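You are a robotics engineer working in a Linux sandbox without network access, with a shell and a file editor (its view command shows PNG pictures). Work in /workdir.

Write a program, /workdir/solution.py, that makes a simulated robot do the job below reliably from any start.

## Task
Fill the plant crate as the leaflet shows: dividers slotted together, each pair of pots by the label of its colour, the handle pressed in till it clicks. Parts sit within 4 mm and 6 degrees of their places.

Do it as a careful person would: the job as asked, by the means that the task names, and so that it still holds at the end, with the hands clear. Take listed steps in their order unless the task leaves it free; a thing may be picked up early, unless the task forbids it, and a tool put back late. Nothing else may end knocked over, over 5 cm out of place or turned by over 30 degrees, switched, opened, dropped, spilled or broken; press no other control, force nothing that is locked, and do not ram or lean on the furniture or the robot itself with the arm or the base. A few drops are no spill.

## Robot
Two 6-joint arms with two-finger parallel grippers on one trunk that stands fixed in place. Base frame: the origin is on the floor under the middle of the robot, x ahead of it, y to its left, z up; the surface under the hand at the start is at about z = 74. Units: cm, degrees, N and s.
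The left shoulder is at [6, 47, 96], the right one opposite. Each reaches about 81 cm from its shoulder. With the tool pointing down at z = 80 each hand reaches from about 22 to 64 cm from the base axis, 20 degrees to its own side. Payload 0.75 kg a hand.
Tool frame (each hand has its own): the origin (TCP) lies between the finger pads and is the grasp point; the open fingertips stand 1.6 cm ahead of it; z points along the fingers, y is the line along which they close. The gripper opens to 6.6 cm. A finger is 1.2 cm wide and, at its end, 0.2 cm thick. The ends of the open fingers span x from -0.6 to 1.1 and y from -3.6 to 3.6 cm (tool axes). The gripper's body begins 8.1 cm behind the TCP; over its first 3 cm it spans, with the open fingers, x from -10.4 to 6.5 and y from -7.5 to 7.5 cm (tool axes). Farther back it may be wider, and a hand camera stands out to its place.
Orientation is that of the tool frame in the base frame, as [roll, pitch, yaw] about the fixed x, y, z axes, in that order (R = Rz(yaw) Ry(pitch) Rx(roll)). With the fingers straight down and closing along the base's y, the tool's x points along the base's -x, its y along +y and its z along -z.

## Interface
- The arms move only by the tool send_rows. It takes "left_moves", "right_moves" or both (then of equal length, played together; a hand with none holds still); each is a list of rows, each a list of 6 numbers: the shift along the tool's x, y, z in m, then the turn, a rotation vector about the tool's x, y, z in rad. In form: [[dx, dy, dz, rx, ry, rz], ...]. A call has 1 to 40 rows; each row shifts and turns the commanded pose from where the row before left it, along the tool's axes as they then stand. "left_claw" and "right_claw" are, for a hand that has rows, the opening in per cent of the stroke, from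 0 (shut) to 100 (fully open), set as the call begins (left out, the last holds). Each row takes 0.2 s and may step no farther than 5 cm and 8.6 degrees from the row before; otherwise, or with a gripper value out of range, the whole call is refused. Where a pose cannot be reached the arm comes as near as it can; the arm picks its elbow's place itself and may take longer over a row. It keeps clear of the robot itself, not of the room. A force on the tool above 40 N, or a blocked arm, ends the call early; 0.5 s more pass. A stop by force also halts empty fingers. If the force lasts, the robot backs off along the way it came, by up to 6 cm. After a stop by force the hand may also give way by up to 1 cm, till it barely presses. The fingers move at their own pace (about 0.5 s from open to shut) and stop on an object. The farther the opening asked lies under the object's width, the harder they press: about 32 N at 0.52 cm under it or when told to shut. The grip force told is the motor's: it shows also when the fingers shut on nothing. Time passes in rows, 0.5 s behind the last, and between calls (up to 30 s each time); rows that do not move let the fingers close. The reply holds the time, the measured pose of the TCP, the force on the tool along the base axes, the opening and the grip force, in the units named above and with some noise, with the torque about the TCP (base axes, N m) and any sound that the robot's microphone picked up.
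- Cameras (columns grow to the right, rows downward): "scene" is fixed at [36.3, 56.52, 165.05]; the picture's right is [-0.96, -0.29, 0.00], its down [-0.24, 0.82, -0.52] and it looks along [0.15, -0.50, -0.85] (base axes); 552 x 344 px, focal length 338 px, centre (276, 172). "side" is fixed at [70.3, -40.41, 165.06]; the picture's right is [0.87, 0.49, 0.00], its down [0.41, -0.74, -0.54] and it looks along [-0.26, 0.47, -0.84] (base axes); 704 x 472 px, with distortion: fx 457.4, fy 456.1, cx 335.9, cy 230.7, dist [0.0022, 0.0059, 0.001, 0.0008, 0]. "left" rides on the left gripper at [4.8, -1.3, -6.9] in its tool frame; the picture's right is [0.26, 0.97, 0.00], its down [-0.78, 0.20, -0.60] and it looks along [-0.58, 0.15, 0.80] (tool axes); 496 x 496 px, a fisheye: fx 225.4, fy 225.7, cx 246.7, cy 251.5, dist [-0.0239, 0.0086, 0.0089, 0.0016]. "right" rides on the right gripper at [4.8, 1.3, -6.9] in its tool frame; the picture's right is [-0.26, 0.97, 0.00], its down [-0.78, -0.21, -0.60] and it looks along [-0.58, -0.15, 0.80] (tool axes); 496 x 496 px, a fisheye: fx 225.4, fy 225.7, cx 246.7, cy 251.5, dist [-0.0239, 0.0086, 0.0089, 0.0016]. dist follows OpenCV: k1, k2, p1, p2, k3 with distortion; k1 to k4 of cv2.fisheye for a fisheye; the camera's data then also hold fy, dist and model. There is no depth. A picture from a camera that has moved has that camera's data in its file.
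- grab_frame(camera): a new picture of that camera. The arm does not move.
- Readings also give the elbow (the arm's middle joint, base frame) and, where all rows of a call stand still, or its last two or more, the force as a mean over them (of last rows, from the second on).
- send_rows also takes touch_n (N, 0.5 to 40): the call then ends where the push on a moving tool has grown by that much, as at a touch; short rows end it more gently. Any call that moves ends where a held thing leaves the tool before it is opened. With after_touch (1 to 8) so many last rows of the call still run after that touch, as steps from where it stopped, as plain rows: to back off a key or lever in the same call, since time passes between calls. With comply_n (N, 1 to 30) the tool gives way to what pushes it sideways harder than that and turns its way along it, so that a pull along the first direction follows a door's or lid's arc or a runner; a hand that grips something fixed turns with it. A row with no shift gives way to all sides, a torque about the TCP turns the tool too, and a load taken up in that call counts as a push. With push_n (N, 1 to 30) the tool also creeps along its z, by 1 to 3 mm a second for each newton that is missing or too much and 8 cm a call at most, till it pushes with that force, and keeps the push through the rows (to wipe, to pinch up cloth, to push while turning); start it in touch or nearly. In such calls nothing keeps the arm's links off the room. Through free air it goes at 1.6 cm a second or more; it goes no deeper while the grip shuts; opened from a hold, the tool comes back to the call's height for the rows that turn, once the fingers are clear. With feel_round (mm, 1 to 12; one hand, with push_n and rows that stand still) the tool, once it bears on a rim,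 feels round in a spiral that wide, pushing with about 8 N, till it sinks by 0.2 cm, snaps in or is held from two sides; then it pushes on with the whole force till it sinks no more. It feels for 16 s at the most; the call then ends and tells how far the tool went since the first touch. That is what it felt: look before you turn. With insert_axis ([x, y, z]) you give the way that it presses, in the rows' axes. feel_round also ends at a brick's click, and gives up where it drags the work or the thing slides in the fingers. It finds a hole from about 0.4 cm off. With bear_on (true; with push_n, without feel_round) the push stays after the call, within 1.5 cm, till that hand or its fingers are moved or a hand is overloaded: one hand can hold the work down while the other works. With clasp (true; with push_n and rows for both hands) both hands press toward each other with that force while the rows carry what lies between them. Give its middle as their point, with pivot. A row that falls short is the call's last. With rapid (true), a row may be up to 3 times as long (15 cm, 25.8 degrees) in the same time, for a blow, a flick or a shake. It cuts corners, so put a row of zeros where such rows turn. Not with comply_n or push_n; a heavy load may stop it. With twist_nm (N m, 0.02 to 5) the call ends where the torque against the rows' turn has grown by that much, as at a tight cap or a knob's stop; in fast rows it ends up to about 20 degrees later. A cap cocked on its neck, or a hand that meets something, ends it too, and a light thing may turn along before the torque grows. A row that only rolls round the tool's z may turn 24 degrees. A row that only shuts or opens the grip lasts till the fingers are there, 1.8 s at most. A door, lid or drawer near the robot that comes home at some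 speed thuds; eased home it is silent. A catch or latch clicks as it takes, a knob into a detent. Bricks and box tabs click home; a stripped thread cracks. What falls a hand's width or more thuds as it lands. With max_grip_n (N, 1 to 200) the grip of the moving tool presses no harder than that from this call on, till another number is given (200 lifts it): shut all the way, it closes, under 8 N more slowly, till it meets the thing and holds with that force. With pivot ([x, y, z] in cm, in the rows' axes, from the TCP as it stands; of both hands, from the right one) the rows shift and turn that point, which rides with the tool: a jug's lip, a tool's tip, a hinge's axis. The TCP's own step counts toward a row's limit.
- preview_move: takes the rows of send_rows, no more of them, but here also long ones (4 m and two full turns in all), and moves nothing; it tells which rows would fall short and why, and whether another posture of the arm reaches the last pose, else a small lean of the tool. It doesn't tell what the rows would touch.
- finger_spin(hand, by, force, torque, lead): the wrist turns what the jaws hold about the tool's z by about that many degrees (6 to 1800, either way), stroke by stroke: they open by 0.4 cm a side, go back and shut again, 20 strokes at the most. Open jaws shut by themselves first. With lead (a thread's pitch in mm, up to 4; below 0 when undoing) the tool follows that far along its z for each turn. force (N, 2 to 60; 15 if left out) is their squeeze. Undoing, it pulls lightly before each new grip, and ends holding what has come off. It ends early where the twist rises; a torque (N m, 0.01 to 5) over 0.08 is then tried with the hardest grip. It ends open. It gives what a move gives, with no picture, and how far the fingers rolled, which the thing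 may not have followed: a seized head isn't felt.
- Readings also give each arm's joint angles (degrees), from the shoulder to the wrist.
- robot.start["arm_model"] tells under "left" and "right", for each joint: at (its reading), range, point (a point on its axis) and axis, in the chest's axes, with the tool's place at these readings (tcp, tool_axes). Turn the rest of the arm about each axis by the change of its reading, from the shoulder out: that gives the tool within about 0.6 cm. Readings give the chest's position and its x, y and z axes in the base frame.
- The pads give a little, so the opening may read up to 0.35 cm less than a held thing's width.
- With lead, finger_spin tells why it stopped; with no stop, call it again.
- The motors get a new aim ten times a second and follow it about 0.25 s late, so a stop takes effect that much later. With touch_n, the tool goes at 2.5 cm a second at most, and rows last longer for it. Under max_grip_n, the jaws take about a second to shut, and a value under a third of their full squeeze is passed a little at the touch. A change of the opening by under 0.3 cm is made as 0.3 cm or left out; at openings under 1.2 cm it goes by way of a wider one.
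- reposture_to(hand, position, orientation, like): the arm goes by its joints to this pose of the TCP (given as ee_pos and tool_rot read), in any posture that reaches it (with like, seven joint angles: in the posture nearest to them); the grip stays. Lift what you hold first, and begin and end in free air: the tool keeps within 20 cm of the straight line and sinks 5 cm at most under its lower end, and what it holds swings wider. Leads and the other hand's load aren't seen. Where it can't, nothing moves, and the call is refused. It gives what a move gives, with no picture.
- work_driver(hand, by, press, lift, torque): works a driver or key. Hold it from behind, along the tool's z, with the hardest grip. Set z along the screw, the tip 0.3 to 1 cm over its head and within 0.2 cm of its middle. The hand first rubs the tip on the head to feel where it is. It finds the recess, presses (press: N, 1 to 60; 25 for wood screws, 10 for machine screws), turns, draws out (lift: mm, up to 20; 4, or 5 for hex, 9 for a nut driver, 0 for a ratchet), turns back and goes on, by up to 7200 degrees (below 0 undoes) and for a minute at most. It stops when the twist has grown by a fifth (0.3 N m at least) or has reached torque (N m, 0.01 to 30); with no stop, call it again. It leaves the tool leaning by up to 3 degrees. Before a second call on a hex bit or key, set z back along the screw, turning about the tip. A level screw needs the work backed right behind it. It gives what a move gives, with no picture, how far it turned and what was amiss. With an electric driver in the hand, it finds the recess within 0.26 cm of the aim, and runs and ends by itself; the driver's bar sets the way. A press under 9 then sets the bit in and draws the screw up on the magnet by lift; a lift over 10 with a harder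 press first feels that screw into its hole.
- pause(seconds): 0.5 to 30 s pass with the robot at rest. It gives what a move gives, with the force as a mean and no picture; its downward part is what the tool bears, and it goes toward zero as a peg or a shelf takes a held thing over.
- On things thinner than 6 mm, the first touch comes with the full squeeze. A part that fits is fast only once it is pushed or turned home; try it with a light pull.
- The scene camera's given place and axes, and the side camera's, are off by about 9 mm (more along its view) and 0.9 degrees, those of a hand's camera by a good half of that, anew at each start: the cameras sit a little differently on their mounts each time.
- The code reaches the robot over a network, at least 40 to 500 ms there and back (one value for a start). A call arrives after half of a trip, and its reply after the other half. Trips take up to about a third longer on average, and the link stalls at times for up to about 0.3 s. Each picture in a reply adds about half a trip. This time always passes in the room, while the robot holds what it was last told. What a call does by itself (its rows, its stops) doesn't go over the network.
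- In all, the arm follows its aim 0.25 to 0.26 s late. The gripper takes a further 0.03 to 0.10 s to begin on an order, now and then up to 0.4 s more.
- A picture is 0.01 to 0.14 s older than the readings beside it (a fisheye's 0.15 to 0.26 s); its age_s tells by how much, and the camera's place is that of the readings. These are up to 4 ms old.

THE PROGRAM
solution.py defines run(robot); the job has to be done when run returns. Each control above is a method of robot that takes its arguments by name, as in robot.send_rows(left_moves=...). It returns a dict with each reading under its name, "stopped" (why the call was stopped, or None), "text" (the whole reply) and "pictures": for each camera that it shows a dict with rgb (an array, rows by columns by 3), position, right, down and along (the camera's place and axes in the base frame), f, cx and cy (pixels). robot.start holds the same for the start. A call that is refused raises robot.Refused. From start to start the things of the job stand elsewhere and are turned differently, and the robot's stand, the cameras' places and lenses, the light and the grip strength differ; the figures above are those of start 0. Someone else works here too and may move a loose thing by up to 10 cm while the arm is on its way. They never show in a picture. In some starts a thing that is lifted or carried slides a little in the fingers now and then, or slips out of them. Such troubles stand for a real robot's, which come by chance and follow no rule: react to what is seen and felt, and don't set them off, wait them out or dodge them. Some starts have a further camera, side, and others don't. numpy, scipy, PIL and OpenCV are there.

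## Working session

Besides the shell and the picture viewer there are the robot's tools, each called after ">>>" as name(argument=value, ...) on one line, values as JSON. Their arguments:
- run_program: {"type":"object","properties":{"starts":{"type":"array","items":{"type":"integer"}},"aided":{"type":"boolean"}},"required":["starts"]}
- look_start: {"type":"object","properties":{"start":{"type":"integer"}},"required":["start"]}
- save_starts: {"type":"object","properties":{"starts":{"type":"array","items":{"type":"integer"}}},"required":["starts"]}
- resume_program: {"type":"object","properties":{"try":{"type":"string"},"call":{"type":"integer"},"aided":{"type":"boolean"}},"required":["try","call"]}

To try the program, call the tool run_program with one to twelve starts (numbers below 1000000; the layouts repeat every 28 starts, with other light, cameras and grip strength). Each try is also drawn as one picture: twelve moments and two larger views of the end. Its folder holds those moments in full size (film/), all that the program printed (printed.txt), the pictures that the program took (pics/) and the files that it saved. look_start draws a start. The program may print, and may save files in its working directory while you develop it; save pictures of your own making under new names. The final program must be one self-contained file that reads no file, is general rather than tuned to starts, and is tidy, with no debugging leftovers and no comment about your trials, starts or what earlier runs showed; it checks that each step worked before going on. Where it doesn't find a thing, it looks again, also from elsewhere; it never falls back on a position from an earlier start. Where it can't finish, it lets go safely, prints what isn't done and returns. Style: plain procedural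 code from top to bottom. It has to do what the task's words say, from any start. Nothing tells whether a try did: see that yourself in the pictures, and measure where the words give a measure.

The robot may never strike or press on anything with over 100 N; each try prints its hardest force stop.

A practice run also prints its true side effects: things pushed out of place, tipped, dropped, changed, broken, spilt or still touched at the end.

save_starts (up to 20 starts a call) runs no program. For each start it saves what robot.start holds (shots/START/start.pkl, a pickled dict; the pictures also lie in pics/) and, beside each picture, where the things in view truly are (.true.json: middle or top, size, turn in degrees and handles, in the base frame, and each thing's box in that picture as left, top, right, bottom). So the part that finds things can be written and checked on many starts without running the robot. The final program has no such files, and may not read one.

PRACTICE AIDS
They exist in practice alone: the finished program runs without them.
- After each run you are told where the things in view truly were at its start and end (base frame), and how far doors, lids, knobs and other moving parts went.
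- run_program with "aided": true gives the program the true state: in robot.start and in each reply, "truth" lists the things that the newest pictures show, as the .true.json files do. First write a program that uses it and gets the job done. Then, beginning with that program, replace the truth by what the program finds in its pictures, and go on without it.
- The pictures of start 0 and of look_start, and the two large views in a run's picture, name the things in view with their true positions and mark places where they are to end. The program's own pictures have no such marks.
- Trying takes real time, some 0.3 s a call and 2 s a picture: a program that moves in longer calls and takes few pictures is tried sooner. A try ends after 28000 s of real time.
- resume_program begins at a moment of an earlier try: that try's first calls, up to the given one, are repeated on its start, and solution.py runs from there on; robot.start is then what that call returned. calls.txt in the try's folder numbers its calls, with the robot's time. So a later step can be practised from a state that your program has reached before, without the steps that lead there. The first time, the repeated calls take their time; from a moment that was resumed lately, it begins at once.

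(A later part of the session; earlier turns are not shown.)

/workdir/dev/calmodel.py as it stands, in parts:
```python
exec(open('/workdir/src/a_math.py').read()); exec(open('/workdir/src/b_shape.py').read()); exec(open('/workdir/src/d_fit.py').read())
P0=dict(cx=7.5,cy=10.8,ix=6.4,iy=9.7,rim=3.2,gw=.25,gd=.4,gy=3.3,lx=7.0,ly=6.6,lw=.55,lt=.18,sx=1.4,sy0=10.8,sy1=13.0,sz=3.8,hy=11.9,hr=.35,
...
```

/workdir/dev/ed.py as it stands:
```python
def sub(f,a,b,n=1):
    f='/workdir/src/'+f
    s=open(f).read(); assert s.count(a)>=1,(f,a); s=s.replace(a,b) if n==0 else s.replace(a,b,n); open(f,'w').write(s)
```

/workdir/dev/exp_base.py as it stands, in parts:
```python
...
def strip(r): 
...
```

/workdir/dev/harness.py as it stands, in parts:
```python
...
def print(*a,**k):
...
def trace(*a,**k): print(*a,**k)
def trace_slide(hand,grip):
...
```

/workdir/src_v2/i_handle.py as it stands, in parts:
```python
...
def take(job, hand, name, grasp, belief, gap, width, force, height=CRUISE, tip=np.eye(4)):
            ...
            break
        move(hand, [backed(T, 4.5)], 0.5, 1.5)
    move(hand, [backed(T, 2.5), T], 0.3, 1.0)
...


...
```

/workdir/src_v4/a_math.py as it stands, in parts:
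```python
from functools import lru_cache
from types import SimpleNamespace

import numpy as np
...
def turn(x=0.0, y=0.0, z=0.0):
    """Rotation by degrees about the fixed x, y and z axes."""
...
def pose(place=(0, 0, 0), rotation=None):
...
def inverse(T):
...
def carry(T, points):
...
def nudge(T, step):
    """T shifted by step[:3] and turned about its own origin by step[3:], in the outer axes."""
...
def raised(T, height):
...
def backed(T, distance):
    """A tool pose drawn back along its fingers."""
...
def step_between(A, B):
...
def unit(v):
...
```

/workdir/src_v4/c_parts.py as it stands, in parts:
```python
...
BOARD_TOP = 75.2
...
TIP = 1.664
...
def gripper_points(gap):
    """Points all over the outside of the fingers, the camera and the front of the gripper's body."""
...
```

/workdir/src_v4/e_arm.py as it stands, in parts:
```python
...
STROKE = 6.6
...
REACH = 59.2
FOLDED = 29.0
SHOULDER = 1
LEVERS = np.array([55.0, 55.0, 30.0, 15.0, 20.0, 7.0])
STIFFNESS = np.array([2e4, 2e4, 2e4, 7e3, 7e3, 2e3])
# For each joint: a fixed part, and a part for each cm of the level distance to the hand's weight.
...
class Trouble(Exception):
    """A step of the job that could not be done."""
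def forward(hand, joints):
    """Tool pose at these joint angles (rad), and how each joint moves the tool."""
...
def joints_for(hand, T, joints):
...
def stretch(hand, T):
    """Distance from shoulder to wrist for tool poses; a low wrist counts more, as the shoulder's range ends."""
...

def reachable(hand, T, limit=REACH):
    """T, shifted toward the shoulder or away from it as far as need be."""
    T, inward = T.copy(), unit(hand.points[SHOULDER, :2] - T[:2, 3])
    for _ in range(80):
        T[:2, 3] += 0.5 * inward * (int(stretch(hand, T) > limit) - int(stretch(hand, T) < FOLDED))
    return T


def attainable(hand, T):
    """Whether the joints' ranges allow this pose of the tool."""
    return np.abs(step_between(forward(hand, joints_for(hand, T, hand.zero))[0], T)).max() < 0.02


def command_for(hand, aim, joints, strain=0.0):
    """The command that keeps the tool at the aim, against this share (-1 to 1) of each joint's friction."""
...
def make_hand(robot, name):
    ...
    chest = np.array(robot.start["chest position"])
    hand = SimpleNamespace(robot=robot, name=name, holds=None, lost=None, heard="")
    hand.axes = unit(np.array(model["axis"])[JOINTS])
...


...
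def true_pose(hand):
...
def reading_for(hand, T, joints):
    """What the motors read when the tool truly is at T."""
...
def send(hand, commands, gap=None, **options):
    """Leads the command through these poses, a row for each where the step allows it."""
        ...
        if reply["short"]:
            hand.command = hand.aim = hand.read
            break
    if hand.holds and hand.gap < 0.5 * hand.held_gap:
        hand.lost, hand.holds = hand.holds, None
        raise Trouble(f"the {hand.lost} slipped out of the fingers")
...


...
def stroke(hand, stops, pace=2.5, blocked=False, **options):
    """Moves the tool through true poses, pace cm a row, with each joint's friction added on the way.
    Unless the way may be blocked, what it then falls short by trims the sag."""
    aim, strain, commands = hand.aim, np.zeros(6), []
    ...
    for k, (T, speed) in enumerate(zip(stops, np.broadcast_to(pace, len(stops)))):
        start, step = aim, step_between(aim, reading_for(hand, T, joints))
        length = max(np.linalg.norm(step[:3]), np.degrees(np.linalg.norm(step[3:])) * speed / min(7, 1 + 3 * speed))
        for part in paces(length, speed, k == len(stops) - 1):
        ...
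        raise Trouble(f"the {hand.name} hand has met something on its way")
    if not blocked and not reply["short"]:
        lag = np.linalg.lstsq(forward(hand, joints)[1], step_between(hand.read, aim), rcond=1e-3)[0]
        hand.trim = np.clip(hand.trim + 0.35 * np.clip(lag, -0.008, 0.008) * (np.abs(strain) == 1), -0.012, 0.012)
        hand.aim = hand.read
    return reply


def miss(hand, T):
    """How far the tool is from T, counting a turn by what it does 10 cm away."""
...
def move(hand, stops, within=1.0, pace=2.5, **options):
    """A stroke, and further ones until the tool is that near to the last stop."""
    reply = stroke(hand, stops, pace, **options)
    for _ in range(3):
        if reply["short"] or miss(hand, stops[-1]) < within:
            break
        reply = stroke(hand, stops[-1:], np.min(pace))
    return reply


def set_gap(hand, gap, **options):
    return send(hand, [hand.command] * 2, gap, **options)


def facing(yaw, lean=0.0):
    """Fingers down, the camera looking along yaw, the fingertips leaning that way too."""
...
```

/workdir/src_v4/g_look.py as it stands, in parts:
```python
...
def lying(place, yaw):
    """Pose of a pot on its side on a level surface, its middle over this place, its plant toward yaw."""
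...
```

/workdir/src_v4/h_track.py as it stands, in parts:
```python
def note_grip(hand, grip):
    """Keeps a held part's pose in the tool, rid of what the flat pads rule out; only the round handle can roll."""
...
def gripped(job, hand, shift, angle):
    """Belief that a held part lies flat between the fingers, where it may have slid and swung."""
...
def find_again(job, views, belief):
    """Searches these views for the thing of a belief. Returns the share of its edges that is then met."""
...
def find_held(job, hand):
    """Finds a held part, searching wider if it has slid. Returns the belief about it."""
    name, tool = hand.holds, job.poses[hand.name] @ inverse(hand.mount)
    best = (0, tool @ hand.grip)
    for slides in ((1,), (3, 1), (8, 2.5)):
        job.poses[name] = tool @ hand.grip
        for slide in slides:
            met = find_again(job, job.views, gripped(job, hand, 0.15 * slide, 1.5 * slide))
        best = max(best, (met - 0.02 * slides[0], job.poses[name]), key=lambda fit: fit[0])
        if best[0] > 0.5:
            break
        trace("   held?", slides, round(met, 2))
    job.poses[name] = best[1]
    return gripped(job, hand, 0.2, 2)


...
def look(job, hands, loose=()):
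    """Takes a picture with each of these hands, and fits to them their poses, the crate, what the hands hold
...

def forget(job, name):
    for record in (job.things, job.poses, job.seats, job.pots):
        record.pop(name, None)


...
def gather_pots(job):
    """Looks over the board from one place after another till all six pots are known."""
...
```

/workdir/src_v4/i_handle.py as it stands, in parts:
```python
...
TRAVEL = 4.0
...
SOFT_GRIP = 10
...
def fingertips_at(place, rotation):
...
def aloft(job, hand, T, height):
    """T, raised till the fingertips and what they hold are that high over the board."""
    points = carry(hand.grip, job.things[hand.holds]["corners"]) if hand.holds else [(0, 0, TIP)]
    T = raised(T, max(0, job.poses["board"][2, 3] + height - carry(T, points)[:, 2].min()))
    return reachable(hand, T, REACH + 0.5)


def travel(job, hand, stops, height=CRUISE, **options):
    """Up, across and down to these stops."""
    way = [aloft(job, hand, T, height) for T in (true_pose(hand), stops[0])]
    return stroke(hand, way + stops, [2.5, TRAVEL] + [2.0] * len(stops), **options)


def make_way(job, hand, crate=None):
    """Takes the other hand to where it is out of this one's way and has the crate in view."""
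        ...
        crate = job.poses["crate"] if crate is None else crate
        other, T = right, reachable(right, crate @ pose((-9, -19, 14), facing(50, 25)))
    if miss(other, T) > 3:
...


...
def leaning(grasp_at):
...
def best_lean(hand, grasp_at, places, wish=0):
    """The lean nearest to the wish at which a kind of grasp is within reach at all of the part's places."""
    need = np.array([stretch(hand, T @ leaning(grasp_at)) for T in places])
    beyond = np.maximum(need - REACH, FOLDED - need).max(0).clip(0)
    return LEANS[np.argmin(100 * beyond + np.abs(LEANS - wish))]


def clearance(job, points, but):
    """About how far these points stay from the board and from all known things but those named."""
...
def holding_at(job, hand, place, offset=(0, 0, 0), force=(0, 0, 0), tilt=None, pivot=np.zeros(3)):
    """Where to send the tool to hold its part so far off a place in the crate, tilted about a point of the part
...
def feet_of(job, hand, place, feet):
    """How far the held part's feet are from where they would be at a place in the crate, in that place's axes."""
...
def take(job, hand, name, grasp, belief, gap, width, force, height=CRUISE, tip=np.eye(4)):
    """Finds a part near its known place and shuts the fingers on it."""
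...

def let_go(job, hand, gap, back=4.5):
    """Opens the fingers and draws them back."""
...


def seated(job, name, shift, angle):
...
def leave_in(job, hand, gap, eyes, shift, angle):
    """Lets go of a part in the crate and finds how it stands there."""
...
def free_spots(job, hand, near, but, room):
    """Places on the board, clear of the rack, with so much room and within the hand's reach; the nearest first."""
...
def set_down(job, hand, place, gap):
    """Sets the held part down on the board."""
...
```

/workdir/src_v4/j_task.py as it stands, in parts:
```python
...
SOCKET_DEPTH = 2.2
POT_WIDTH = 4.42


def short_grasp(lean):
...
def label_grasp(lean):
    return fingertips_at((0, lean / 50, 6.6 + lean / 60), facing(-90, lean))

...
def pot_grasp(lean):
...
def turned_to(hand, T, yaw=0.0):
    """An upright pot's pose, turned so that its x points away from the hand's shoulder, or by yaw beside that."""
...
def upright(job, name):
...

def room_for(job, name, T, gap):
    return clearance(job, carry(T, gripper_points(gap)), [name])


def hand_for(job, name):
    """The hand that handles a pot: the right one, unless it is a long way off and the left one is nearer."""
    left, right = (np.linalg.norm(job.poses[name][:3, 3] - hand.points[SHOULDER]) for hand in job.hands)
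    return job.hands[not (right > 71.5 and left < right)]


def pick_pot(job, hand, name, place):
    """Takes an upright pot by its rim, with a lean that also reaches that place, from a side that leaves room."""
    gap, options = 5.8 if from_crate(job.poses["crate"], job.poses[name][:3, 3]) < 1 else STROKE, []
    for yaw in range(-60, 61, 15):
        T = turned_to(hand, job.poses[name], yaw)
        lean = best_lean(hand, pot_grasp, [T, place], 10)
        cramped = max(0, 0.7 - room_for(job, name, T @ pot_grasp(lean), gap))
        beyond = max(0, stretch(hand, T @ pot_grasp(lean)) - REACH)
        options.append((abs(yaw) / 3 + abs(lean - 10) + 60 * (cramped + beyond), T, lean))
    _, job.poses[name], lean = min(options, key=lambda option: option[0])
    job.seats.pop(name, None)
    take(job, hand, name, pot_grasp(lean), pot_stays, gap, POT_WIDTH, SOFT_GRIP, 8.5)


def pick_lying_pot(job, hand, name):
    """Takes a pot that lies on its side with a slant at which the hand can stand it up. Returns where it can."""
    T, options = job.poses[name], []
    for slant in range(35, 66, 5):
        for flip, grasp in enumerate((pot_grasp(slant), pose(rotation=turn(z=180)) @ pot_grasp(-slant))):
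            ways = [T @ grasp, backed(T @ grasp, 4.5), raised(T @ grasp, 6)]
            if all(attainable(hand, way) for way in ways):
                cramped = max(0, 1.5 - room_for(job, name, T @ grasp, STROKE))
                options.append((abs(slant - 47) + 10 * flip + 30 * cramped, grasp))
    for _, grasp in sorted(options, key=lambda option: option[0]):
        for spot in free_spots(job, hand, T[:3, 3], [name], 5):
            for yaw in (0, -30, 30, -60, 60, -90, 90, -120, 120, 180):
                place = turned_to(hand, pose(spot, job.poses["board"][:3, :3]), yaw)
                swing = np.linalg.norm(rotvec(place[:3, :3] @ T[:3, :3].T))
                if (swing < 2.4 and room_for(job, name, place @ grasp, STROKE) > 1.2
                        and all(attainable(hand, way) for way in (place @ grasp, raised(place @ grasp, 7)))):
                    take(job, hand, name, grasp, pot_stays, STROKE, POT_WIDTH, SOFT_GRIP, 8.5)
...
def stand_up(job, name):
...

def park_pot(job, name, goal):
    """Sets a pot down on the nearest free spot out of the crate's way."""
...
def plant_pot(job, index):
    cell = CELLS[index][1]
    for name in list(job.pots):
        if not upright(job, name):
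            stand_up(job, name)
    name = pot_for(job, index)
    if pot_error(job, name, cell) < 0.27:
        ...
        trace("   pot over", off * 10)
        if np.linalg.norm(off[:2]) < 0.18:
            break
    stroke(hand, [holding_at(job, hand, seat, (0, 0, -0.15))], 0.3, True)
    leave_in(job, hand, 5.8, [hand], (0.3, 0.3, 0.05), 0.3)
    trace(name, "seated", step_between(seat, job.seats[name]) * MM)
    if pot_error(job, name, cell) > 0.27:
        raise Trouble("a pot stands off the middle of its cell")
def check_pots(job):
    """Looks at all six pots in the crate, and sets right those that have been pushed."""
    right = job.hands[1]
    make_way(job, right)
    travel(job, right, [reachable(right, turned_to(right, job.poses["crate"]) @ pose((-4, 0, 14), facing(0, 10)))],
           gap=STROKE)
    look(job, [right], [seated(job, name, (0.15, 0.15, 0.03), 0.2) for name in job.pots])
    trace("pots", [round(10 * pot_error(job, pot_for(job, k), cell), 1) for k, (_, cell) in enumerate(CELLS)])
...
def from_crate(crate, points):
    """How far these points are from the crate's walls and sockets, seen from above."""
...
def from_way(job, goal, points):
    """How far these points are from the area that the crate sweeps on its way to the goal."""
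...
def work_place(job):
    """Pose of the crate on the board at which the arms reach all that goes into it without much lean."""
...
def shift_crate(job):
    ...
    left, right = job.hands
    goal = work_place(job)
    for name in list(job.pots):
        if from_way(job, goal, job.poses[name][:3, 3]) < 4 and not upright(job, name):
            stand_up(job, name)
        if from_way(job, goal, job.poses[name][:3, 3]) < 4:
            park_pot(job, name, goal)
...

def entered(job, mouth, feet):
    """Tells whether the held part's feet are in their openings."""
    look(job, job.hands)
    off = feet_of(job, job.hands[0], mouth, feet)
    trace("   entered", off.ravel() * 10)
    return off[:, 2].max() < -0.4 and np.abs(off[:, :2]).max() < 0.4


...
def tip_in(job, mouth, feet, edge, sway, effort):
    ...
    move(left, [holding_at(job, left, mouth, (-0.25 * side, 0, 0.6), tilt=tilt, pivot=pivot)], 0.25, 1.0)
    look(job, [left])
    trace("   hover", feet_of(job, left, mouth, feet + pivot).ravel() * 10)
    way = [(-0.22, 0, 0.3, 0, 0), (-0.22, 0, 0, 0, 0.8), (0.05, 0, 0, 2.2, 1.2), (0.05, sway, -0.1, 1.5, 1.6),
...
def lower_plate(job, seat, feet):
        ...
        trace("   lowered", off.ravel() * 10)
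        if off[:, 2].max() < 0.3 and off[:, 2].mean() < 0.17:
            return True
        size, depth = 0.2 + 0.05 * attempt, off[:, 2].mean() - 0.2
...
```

```bash
cd /workdir/dev; python3 - <<'E'
from ed import sub
# ---- arm
sub('e_arm.py',"FOLDED = 29.0","FOLDED = 25.0")
sub('e_arm.py','''def reachable(hand, T, limit=REACH):
    """T, shifted toward the shoulder or away from it as far as need be."""
    T, inward = T.copy(), unit(hand.points[SHOULDER, :2] - T[:2, 3])
    for _ in range(80):
        T[:2, 3] += 0.5 * inward * (int(stretch(hand, T) > limit) - int(stretch(hand, T) < FOLDED))
    return T


def attainable(hand, T):
    """Whether the joints' ranges allow this pose of the tool."""
    return np.abs(step_between(forward(hand, joints_for(hand, T, hand.zero))[0], T)).max() < 0.02
''','''def overreach(hand, T):
    """By how much tool poses lie beyond the arm's reach; lying too near the shoulder counts a little."""
    return np.maximum(stretch(hand, T) - REACH, 0.15 * (FOLDED - stretch(hand, T))).clip(0)


def reachable(hand, T, most=REACH + 0.5, least=FOLDED):
    """T, shifted toward the shoulder or away from it as far as need be."""
    T, inward = T.copy(), unit(hand.points[SHOULDER, :2] - T[:2, 3])
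    for _ in range(8):
        T[:2, 3] += inward * (stretch(hand, T) - np.clip(stretch(hand, T), least, most))
    return T


def attainable(hand, T):
    """Whether the joints allow this pose of the tool, with the elbow and the wrist both bent."""
    if overreach(hand, T) > 0.5:
        return False
    joints = joints_for(hand, T, hand.zero)
    return joints[WRIST_BEND] > 0.3 and np.abs(step_between(forward(hand, joints)[0], T)).max() < 0.02
''')
sub('e_arm.py',"SHOULDER = 1\n","SHOULDER = 1\nWRIST_BEND = 4\n")
sub('e_arm.py','holds=None, lost=None, heard="")','holds=None, lost=None, heard="", adrift=0)')
sub('e_arm.py','''            hand.command = hand.aim = hand.read
            break
    if hand.holds and hand.gap < 0.5 * hand.held_gap:
''','''            hand.aim, hand.command, hand.adrift = hand.read, command_for(hand, hand.read, hand.joints), 2
            break
    if hand.holds and (hand.gap < 0.5 * hand.held_gap or "left the tool" in str(reply["stopped"])):
''')
sub('e_arm.py','''    Unless the way may be blocked, what it then falls short by trims the sag."""''','''    Unless the way may be blocked, what it then falls short by trims the sag, or after a stop the known command."""''')
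sub('e_arm.py','''        start, step = aim, step_between(aim, reading_for(hand, T, joints))
''','''        start, step = aim, step_between(aim, reading_for(hand, reachable(hand, T, REACH + 0.7, 0), joints))
''')
sub('e_arm.py','''    if not blocked and not reply["short"]:
        lag = np.linalg.lstsq(forward(hand, joints)[1], step_between(hand.read, aim), rcond=1e-3)[0]
        hand.trim = np.clip(hand.trim + 0.35 * np.clip(lag, -0.008, 0.008) * (np.abs(strain) == 1), -0.012, 0.012)
        hand.aim = hand.read
    return reply
''','''    if blocked or reply["short"]:
        return
    J = forward(hand, joints)[1]
    lag = np.linalg.lstsq(J, step_between(hand.read, aim), rcond=1e-3)[0] * (np.abs(strain) == 1)
    if hand.adrift:
        hand.command, hand.adrift = nudge(hand.command, -J @ lag), hand.adrift - 1
    else:
        hand.trim = np.clip(hand.trim + 0.35 * np.clip(lag, -0.008, 0.008), -0.012, 0.012)
    hand.aim = hand.read
''')
sub('e_arm.py','''    reply = stroke(hand, stops, pace, **options)
    for _ in range(3):
        if reply["short"] or miss(hand, stops[-1]) < within:
            break
        reply = stroke(hand, stops[-1:], np.min(pace))
    return reply
''','''    stroke(hand, stops, pace, **options)
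    for _ in range(3):
        if miss(hand, stops[-1]) > within:
            stroke(hand, stops[-1:], np.min(pace))
''')
sub('e_arm.py',"    return send(hand, [hand.command] * 2, gap, **options)","    send(hand, [hand.command] * 2, gap, **options)")
# ---- handling
sub('i_handle.py','''    """T, raised till the fingertips and what they hold are that high over the board."""
    points = carry(hand.grip, job.things[hand.holds]["corners"]) if hand.holds else [(0, 0, TIP)]
    T = raised(T, max(0, job.poses["board"][2, 3] + height - carry(T, points)[:, 2].min()))
    return reachable(hand, T, REACH + 0.5)
''','''    """T, raised till the gripper and what it holds are that high over the board."""
    points = gripper_points(hand.gap)
    if hand.holds:
        points = np.vstack([points, carry(hand.grip, job.things[hand.holds]["corners"])])
    return reachable(hand, raised(T, max(0, job.poses["board"][2, 3] + height - carry(T, points)[:, 2].min())))
''')
sub('i_handle.py','''    """Up, across and down to these stops."""
    way = [aloft(job, hand, T, height) for T in (true_pose(hand), stops[0])]
    return stroke(hand, way + stops, [2.5, TRAVEL] + [2.0] * len(stops), **options)
''','''    """Up, across and down to these stops. A wide turn of the wrist goes the way that its joints allow."""
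    swing = joints_for(hand, aloft(job, hand, stops[0], height), hand.zero) - hand.joints
    parts = np.linspace(0, 1, 2 + int(np.abs(swing[[3, 5]]).max() / 1.2))[1:-1]
    between = [forward(hand, hand.joints + part * swing)[0] for part in parts]
    way = [aloft(job, hand, T, height) for T in (true_pose(hand), *between, stops[0])]
    stroke(hand, way + stops, [2.5] + [TRAVEL] * (len(way) - 1) + [2.0] * len(stops), **options)
''')
sub('i_handle.py','''    need = np.array([stretch(hand, T @ leaning(grasp_at)) for T in places])
    beyond = np.maximum(need - REACH, FOLDED - need).max(0).clip(0)
''','''    beyond = np.max([overreach(hand, T @ leaning(grasp_at)) for T in places], axis=0)
''')
sub('i_handle.py',", REACH + 0.5)",")",0)
sub('i_handle.py',"facing(50, 25)))","facing(50, 25)), REACH)")
sub('j_task.py',", REACH + 0.5)",")",0)
E
grep -n "reachable(" ../src/*.py | cut -c1-170; grep -n "= stroke\|= move\|return stroke\|= travel" ../src/*.py
```

```text
../src/e_arm.py:61:def reachable(hand, T, most=REACH + 0.5, least=FOLDED):
../src/e_arm.py:181:        start, step = aim, step_between(aim, reading_for(hand, reachable(hand, T, REACH + 0.7, 0), joints))
../src/g_look.py:66:    return reachable(hand, job.poses["board"] @ pose((-8, along, 21), facing(yaw, 20)), REACH - 1)
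../src/i_handle.py:20:    return reachable(hand, raised(T, max(0, job.poses["board"][2, 3] + height - carry(T, points)[:, 2].min())))
../src/i_handle.py:39:        other, T = right, reachable(right, crate @ pose((-9, -19, 14), facing(50, 25)), REACH)
../src/i_handle.py:81:    hover = reachable(hand, backed(job.poses[name] @ tip @ grasp, 4.5))
../src/i_handle.py:91:        move(hand, [reachable(hand, backed(T, 4.5))], 0.5, 1.5)
../src/i_handle.py:130:    stroke(hand, [backed(T, 1.5), reachable(hand, backed(T, back))], [0.8, 2.0])
../src/j_task.py:113:    travel(job, hand, [reachable(hand, turned_to(hand, job.poses[name]) @ backed(pot_grasp(10), 9))])
../src/j_task.py:178:    travel(job, right, [reachable(right, turned_to(right, job.poses["crate"]) @ pose((-4, 0, 14), facing(0, 10)))],
../src/j_task.py:240:    travel(job, left, [reachable(left, raised(job.poses["crate"] @ grasp, 4.5))], gap=3.6)
```

```bash
cd /workdir/dev; python3 - <<'E'
from ed import sub
import re
sub('i_handle.py','''    hover = reachable(hand, backed(job.poses[name] @ tip @ grasp, 4.5))
    travel(job, hand, [hover], height, gap=gap)
''','''    travel(job, hand, [backed(job.poses[name] @ tip @ grasp, 4.5)], height, gap=gap)
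''')
sub('i_handle.py',"move(hand, [reachable(hand, backed(T, 4.5))], 0.5, 1.5)","move(hand, [backed(T, 4.5)], 0.5, 1.5)")
sub('i_handle.py',"[backed(T, 1.5), reachable(hand, backed(T, back))]","[backed(T, 1.5), backed(T, 4.5)]")
sub('i_handle.py',"def let_go(job, hand, gap, back=4.5):","def let_go(job, hand, gap):")
sub('j_task.py',"[reachable(left, raised(job.poses[\"crate\"] @ grasp, 4.5))]","[raised(job.poses[\"crate\"] @ grasp, 4.5)]")
sub('j_task.py','''    travel(job, right, [reachable(right, turned_to(right, job.poses["crate"]) @ pose((-4, 0, 14), facing(0, 10)))],
           gap=STROKE)
''','''    travel(job, right, [turned_to(right, job.poses["crate"]) @ pose((-4, 0, 14), facing(0, 10))], gap=STROKE)
''')
s=open('/workdir/src/j_task.py').read()
a=s.index('def room_for(');b=s.index('def park_pot(')
s=s[:a]+'''def room_for(job, name, T, gap):
    """How much room the open gripper has on its way to the pose T at a pot."""
    return clearance(job, np.vstack([carry(backed(T, back), gripper_points(gap)) for back in (0, 1, 2.5, 4.5)]), [name])


def hand_for(job, name):
    """The hand that handles a pot: the right one, unless it is a long way off and the left one is nearer."""
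    left, right = (np.linalg.norm(job.poses[name][:3, 3] - hand.points[SHOULDER]) for hand in job.hands)
    return job.hands[not (right > 71.5 and left < right)]


def seek_pot(job, hand, name):
    """Finds a pot afresh, beginning over the place where it was last."""
    last = turned_to(hand, pose((*job.poses[name][:2, 3], BOARD_TOP)))
    forget(job, name)
    travel(job, hand, [reachable(hand, last @ backed(pot_grasp(15), 13), REACH)], gap=STROKE)
    look(job, [hand])
    gather_pots(job)


def pick_pot(job, hand, name, place):
    """Takes an upright pot by its rim, with a lean that also reaches that place, from a side that leaves room."""
    gap, options = NARROW if from_crate(job.poses["crate"], job.poses[name][:3, 3]) < 1 else STROKE, []
    for yaw in range(-105, 106, 15):
        T = turned_to(hand, job.poses[name], yaw)
        lean = best_lean(hand, pot_grasp, [T, place], 10)
        cramped = max(0, 0.7 - room_for(job, name, T @ pot_grasp(lean), gap))
        options.append((abs(yaw) / 3 + abs(lean - 10) + 60 * (cramped + overreach(hand, T @ pot_grasp(lean))), T, lean))
    _, job.poses[name], lean = min(options, key=lambda option: option[0])
    job.seats.pop(name, None)
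    take(job, hand, name, pot_grasp(lean), pot_stays, gap, POT_WIDTH, SOFT_GRIP, 8.5)


def lying_grasps(job, hand, name):
    """The roomiest grasps within reach on a pot that lies on its side, those that suit standing it up first."""
    options = []
    for slant, roll, flip in product(range(40, 126, 7), (0, -12, 12, -24, 24), (0, 1)):
        grasp = pose(rotation=turn(z=roll + 180 * flip)) @ pot_grasp(-slant if flip else slant)
        T = job.poses[name] @ grasp
        if attainable(hand, T) and attainable(hand, backed(T, 4.5)):
            room = min(1.2, room_for(job, name, T, NARROW))
            options.append((abs(slant - 47) + abs(roll) + 10 * flip, room, grasp))
    enough = max([0.3] + [room for _, room, _ in options]) - 0.3
    return [grasp for _, room, grasp in sorted(options, key=lambda option: option[0]) if room > enough]


def way_to_right(job, hand, name):
    """A grasp on a fallen pot and a free place for it: upright, or failing that on its side, plant to the shoulder."""
    grasps = lying_grasps(job, hand, name)
    spots = list(free_spots(job, hand, job.poses[name][:3, 3], [name], 5))
    for stance, yaws in ((np.eye(4), (0, -30, 30, -60, 60, -90, 90, -120, 120)), (lying((0, 0, 0), 180), (0, -25, 25, -50, 50))):
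        for grasp, spot, yaw in product(grasps[:12], spots[::1 + len(spots) // 6], yaws):
            place = turned_to(hand, pose(spot, job.poses["board"][:3, :3]), yaw) @ stance
            T = place @ grasp
            if (attainable(hand, T) and attainable(hand, raised(T, 7)) and room_for(job, name, T, NARROW) > 1.2):
                return grasp, place
    hand.lost = name
    raise Trouble("a pot lies where the hand can't stand it up")


def stand_pots_up(job):
    """Sees to it that all six pots are known and upright."""
    for _ in range(6):
        if len(job.pots) < 6:
            gather_pots(job)
        name = next((name for name in job.pots if not upright(job, name)), None)
        if name is None:
            return
        hand = hand_for(job, name)
        grasp, place = way_to_right(job, hand, name)
        take(job, hand, name, grasp, pot_stays, NARROW, POT_WIDTH, SOFT_GRIP, 8.5)
        set_down(job, hand, place, NARROW)
        seek_pot(job, hand, name)
    raise Trouble("a pot doesn't stay upright")


'''+s[b:]
open('/workdir/src/j_task.py','w').write(s)
sub('j_task.py','''    for name in list(job.pots):
        if not upright(job, name):
            stand_up(job, name)
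    name = pot_for''','''    stand_pots_up(job)
    name = pot_for''')
sub('j_task.py','''    goal = work_place(job)
    for name in list(job.pots):
        if from_way(job, goal, job.poses[name][:3, 3]) < 4 and not upright(job, name):
            stand_up(job, name)
''','''    stand_pots_up(job)
    goal = work_place(job)
    for name in list(job.pots):
''')
sub('j_task.py',"POT_WIDTH = 4.42\n","POT_WIDTH = 4.42\nNARROW = 5.8\n")
sub('j_task.py','''        if np.linalg.norm(off[:2]) < 0.18:
            break
    stroke(hand, [holding_at(job, hand, seat, (0, 0, -0.15))], 0.3, True)
    leave_in(job, hand, 5.8, [hand], (0.3, 0.3, 0.05), 0.3)''','''        if np.linalg.norm(off[:2]) < 0.18:
            break
    if np.linalg.norm(off) > 1.2:
        raise Trouble("a pot doesn't go into its cell")
    stroke(hand, [holding_at(job, hand, seat, (0, 0, -0.15))], 0.3, True)
    leave_in(job, hand, NARROW, [hand], (0.3, 0.3, 0.05), 0.3)''')
sub('j_task.py','''    right = job.hands[1]
    make_way(job, right)
    travel(job, right, [turned_to''','''    right = job.hands[1]
    stand_pots_up(job)
    make_way(job, right)
    travel(job, right, [turned_to''')
sub('j_task.py','''[seated(job, name, (0.15, 0.15, 0.03), 0.2) for name in job.pots])''','''[seated(job, name, (0.15, 0.15, 0.03), 0.2) for name in job.pots if name in job.seats])''')
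sub('k_run.py','''            forget(job, name)
            gather_pots(job)
''','''            seek_pot(job, hand, name)
''')
sub('a_math.py','from functools import lru_cache\n','from functools import lru_cache\nfrom itertools import product\n')
# ---- held parts
sub('h_track.py','''    """Finds a held part, searching wider if it has slid. Returns the belief about it."""
    name, tool = hand.holds, job.poses[hand.name] @ inverse(hand.mount)
    best = (0, tool @ hand.grip)
    for slides in ((1,), (3, 1), (8, 2.5)):
        job.poses[name] = tool @ hand.grip
        for slide in slides:
            met = find_again(job, job.views, gripped(job, hand, 0.15 * slide, 1.5 * slide))
        best = max(best, (met - 0.02 * slides[0], job.poses[name]), key=lambda fit: fit[0])
        if best[0] > 0.5:
            break
        trace("   held?", slides, round(met, 2))
    job.poses[name] = best[1]
    return gripped(job, hand, 0.2, 2)
''','''    """Finds a held part, which may have slid down in the fingers or swung. Returns the belief about it."""
    name, grip, tool = hand.holds, hand.grip, job.poses[hand.name] @ inverse(hand.mount)
    down, best = unit(-tool[2, :3] * (1, 0, 1)), (0, tool @ grip)
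    slides = (0.4, 0.8) if len(job.views) > 1 or name in job.pots else ()
    for slide, spreads in [(0, (1,))] + [(slide, (1,)) for slide in slides] + [(0.3, (3, 1)), (0.3, (8, 2.5))]:
        if len(spreads) > 1 and best[0] > 0.5:
            break
        hand.grip = pose(slide * down) @ grip
        job.poses[name] = tool @ hand.grip
        for spread in spreads:
            met = find_again(job, job.views, gripped(job, hand, 0.15 * spread, 1.5 * spread))
        best = max(best, (met - 0.07 * (slide > 0) - 0.01 * spreads[0], job.poses[name]), key=lambda fit: fit[0])
    job.poses[name] = best[1]
    hand.grip = grip
    if best[0] > 0.3:
        trace_slide(hand, inverse(tool) @ best[1])
        note_grip(hand, inverse(tool) @ best[1])
    return gripped(job, hand, 0.2, 2)
''')
# ---- plates
sub('j_task.py',"    return off[:, 2].max() < -0.4 and np.abs(off[:, :2]).max() < 0.4\n","    return off[:, 2].max() < -0.4 and in_line(off)\n")
sub('j_task.py','''def entered(job, mouth, feet):''','''def in_line(off):
    return (np.abs(off[:, :2]) < (0.3, 0.4)).all()


def entered(job, mouth, feet):''')
sub('j_task.py','''    look(job, [left])
    trace("   hover", feet_of(job, left, mouth, feet + pivot)''','''    look(job, job.hands)
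    trace("   hover", feet_of(job, left, mouth, feet + pivot)''')
sub('j_task.py','''        if off[:, 2].max() < 0.3 and off[:, 2].mean() < 0.17:
''','''        if not in_line(off) or off[:, 2].min() < -0.45:
            break
        if off[:, 2].max() < 0.3 and off[:, 2].mean() < 0.17:
''')
sub('j_task.py',"fingertips_at((0, lean / 50, 6.6 + lean / 60), facing(-90, lean))","fingertips_at((0, lean / 50 - 0.2, 5.6 + lean / 24), facing(-90, lean))")
E
cd ..; grep -hE "entered|lowered" runs/032*/log.txt | awk '{print $1}' | sort | uniq -c; python3 - <<'E'
import re,glob,numpy as np
for key in('entered','lowered'):
    rows={3:[],6:[]}
    for f in glob.glob('/workdir/runs/03[12]*/log.txt'):
        for l in open(f):
            if l.strip().startswith(key):
                v=np.array(l[l.index('[')+1:l.index(']')].split(),float); rows[len(v)].append(v)
    for k,v in rows.items():
        v=np.array(v); print(key,k,len(v)); print(np.percentile(v,[0,5,50,95,100],axis=0).round(1))
E
```

```text
     61 entered
     50 lowered
entered 3 28
[[ -1.8  -0.3 -12.9]
 [ -1.7  -0.2 -11.7]
 [ -1.3   0.6  -9.1]
 [ -0.1   1.3  -5.2]
 [  3.9   1.4  -3.6]]
entered 6 65
[[ -3.3  -1.3 -13.9  -3.2  -1.1 -15.4]
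 [ -1.1  -0.5 -12.4  -1.3  -0.5 -13.4]
 [  0.2   1.   -8.9   0.3   1.  -10. ]
 [  1.1   1.6   0.1   0.9   1.6  -0.3]
 [  2.    2.    0.6   3.    2.    1.1]]
lowered 3 32
[[-1.1 -0.9 -4.4]
 [-0.9 -0.8 -0.1]
 [ 0.   0.1  0.8]
 [ 0.7  1.   3.3]
 [ 5.5  5.6  6.2]]
lowered 6 48
[[-0.9 -1.2  0.1 -1.2 -1.2 -2.3]
 [-0.9  0.2  0.2 -0.9  0.2 -0.7]
 [ 0.   1.2  0.6 -0.   1.2  0.9]
 [ 0.6  1.5  1.5  0.6  1.5  1.9]
 [ 1.   1.8  4.3  0.7  1.9  2.4]]
```

```bash
cd /workdir/dev; cat t_survey.py; grep -n "pot?" ../runs/032_start6/log.txt ../runs/032_start4/log.txt ../runs/033_start4/log.txt | tail -40 | cut -c1-150; tail -25 ../runs/032_start6/log.txt | cut -c1-150
```

```text
from lib import *
import lib,sys; lib.trace=lambda *a:0
trace=lambda *a:0
for s in map(int,sys.argv[1:]):
    B,out=pickle.load(open(f'../runs/012_start{s}/log.pkl','rb')); st=start(s); rb=SimpleNamespace(start=st); tr=truth(s); t0=time.time()
    job=SimpleNamespace(robot=rb,hands=[make_hand(rb,n) for n in('left','right')],seats={},pots={},things={'board':board_shape()},poses={'board':B})
    for h,o in zip(job.hands,out): h.read=o[2]; h.joints=joints_for(h,h.read,h.joints); h.mount=o[3]
    m=find_board(job,job.hands,[o[1] for o in out[:2]]); views=[(o[1],o[0]+' camera',None) for o in out[:2]]
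    b=[t for t in tr if 'board' in t['name']][0]['centre']; Bt=pose((b[0],b[1],75.2)); toT=Bt@inverse(job.poses['board'])
    c=find_crate(job,views); ct=[t for t in tr if 'plant crate' in t['name']][0]['centre']
    print(s,'board',round(m,2),step_between(Bt,job.poses['board'])*[1,1,1,57,57,57],'crate',round(c,2),(toT@job.poses['crate'])[:2,3]-ct[:2],round(heading(toT@job.poses['crate']),2),round(time.time()-t0,1))
    if len(sys.argv)==2: cv2.imwrite('m1.png',np.hstack([draw(p,c,job.things,job.poses,s=2)[:620][::-1,::-1] for p,c,_ in views]))
    for T,col in find_pots(job,views,6):
        p=carry(toT@T,(0,0,3.05)); t=min((t for t in tr if 'pup' in t['name']),key=lambda t:np.linalg.norm(p-t['centre'])); print('',t['name'][7:-4],round(np.linalg.norm(p-t['centre']),2),col.round().astype(int),end=';')
    print(round(time.time()-t0,1))
../runs/032_start6/log.txt:9:  pot? [  3. -35.] 0.69 0.81 [  2.13 -34.13   2.19] 1.0
../runs/032_start6/log.txt:10:  pot? [  4. -19.] 0.65 0.82 [  4.53 -19.94   2.21] 1.0
../runs/032_start6/log.txt:11:  pot? [ -8. -25.] 0.64 0.93 [ -8.69 -24.69   2.2 ] 1.0
../runs/032_start6/log.txt:12:  pot? [ -4. -40.] 0.62 0.76 [ -3.44 -41.94   2.19] 1.0
../runs/032_start6/log.txt:13:  pot? [ 11. -32.] 0.61 0.75 [ 12.67 -32.6    2.2 ] 1.0
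../runs/032_start6/log.txt:14:  pot? [-15. -16.] 0.49 0.94 [-15.77 -16.29   2.19] 1.0
../runs/032_start6/log.txt:127:  pot? [ -9. -24.] 0.56 0.68 [ -8.87 -24.6    2.21] 1.0
../runs/032_start6/log.txt:132:  pot? [ -8. -28.] 0.6 0.64 [ -7.1  -27.51   2.06] 0.18
../runs/032_start6/log.txt:140:  pot? [ -7. -24.] 0.68 0.92 [ -7.45 -24.71   2.19] 1.0
../runs/032_start6/log.txt:156:  pot? [ -1. -38.] 0.51 0.66 [  0.22 -38.52   2.03] 0.18
../runs/032_start6/log.txt:158:  pot? [ -1. -38.] 0.48 0.6 [  0.21 -38.43   2.04] 0.18
../runs/032_start6/log.txt:160:  pot? [ -1. -37.] 0.49 0.51 [  0.14 -38.51   2.03] 0.18
../runs/032_start6/log.txt:163:  pot? [ -2. -37.] 0.35 0.47 [ -0.12 -38.99   2.02] 0.18
../runs/032_start6/log.txt:166:  pot? [ -2. -38.] 0.34 0.58 [  0.17 -38.39   2.03] 0.18
../runs/032_start4/log.txt:9:  pot? [ -7. -27.] 0.73 0.92 [ -7.25 -26.18   2.19] 1.0
../runs/032_start4/log.txt:10:  pot? [ -1. -41.] 0.66 0.6 [ -0.21 -42.21   2.18] 1.0
../runs/032_start4/log.txt:11:  pot? [  6. -36.] 0.65 0.81 [  4.99 -34.75   2.19] 1.0
../runs/032_start4/log.txt:12:  pot? [ -9. -11.] 0.65 0.87 [ -9.49 -11.01   2.2 ] 1.0
../runs/032_start4/log.txt:13:  pot? [ 10. -30.] 0.29 0.26 [ 13.26 -32.55   2.06] 0.18
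../runs/032_start4/log.txt:14:  pot? [ -7. -38.] 0.27 0.86 [ -7.38 -39.55   2.2 ] 1.0
../runs/032_start4/log.txt:20:  pot? [ 16. -32.] 0.74 0.73 [ 14.01 -31.98   2.21] 1.0
../runs/032_start4/log.txt:21:  pot? [ -7. -40.] 0.66 0.93 [ -7.65 -39.51   2.19] 1.0
../runs/032_start4/log.txt:119:  pot? [ 16. -32.] 0.77 0.35 [ 15.66 -31.18   0.89] 0.18
../runs/032_start4/log.txt:120:  pot? [ 13. -32.] 0.52 0.74 [ 14.2  -31.97   2.13] 1.0
   gap 4.4
  look 185 r:board 26/34 r:crate 5/5 r:pot 53/68
  look 187 r:board 67/76 r:crate 168/177 r:pot 50/68
  look 189 r:board 62/70 r:crate 134/153 r:pot 37/68
   pot over [ 0.32 -0.82  5.39]
  look 193 r:board 76/86 r:crate 222/240 r:pot 65/81
pot 3 seated [ 0.41 -0.22 -0.02 -0.02 -0.04 -0.05]
STEP 10 yellow pot checkpoint 193
  look 195 r:board 51/51 r:crate 10/10 r:pot 0/81
TROUBLE 195 the pot 6 is not where it was
checkpoint 195
  look 197 r:board 106/110 r:crate 113/124
  pot? [ -1. -38.] 0.51 0.66 [  0.22 -38.52   2.03] 0.18
  look 199 r:board 47/47
  pot? [ -1. -38.] 0.48 0.6 [  0.21 -38.43   2.04] 0.18
  look 201 r:board 130/143 r:crate 262/271
  pot? [ -1. -37.] 0.49 0.51 [  0.14 -38.51   2.03] 0.18
  look 204 l:board 245/336 l:crate 289/296
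  look 207 r:board 97/109 r:crate 203/204
  pot? [ -2. -37.] 0.35 0.47 [ -0.12 -38.99   2.02] 0.18
  look 210 l:board 260/340 l:crate 67/68
  look 213 r:board 105/109 r:crate 243/254
  pot? [ -2. -38.] 0.34 0.58 [  0.17 -38.39   2.03] 0.18
TROUBLE 213 not all six pots are to be seen
checkpoint 213
```

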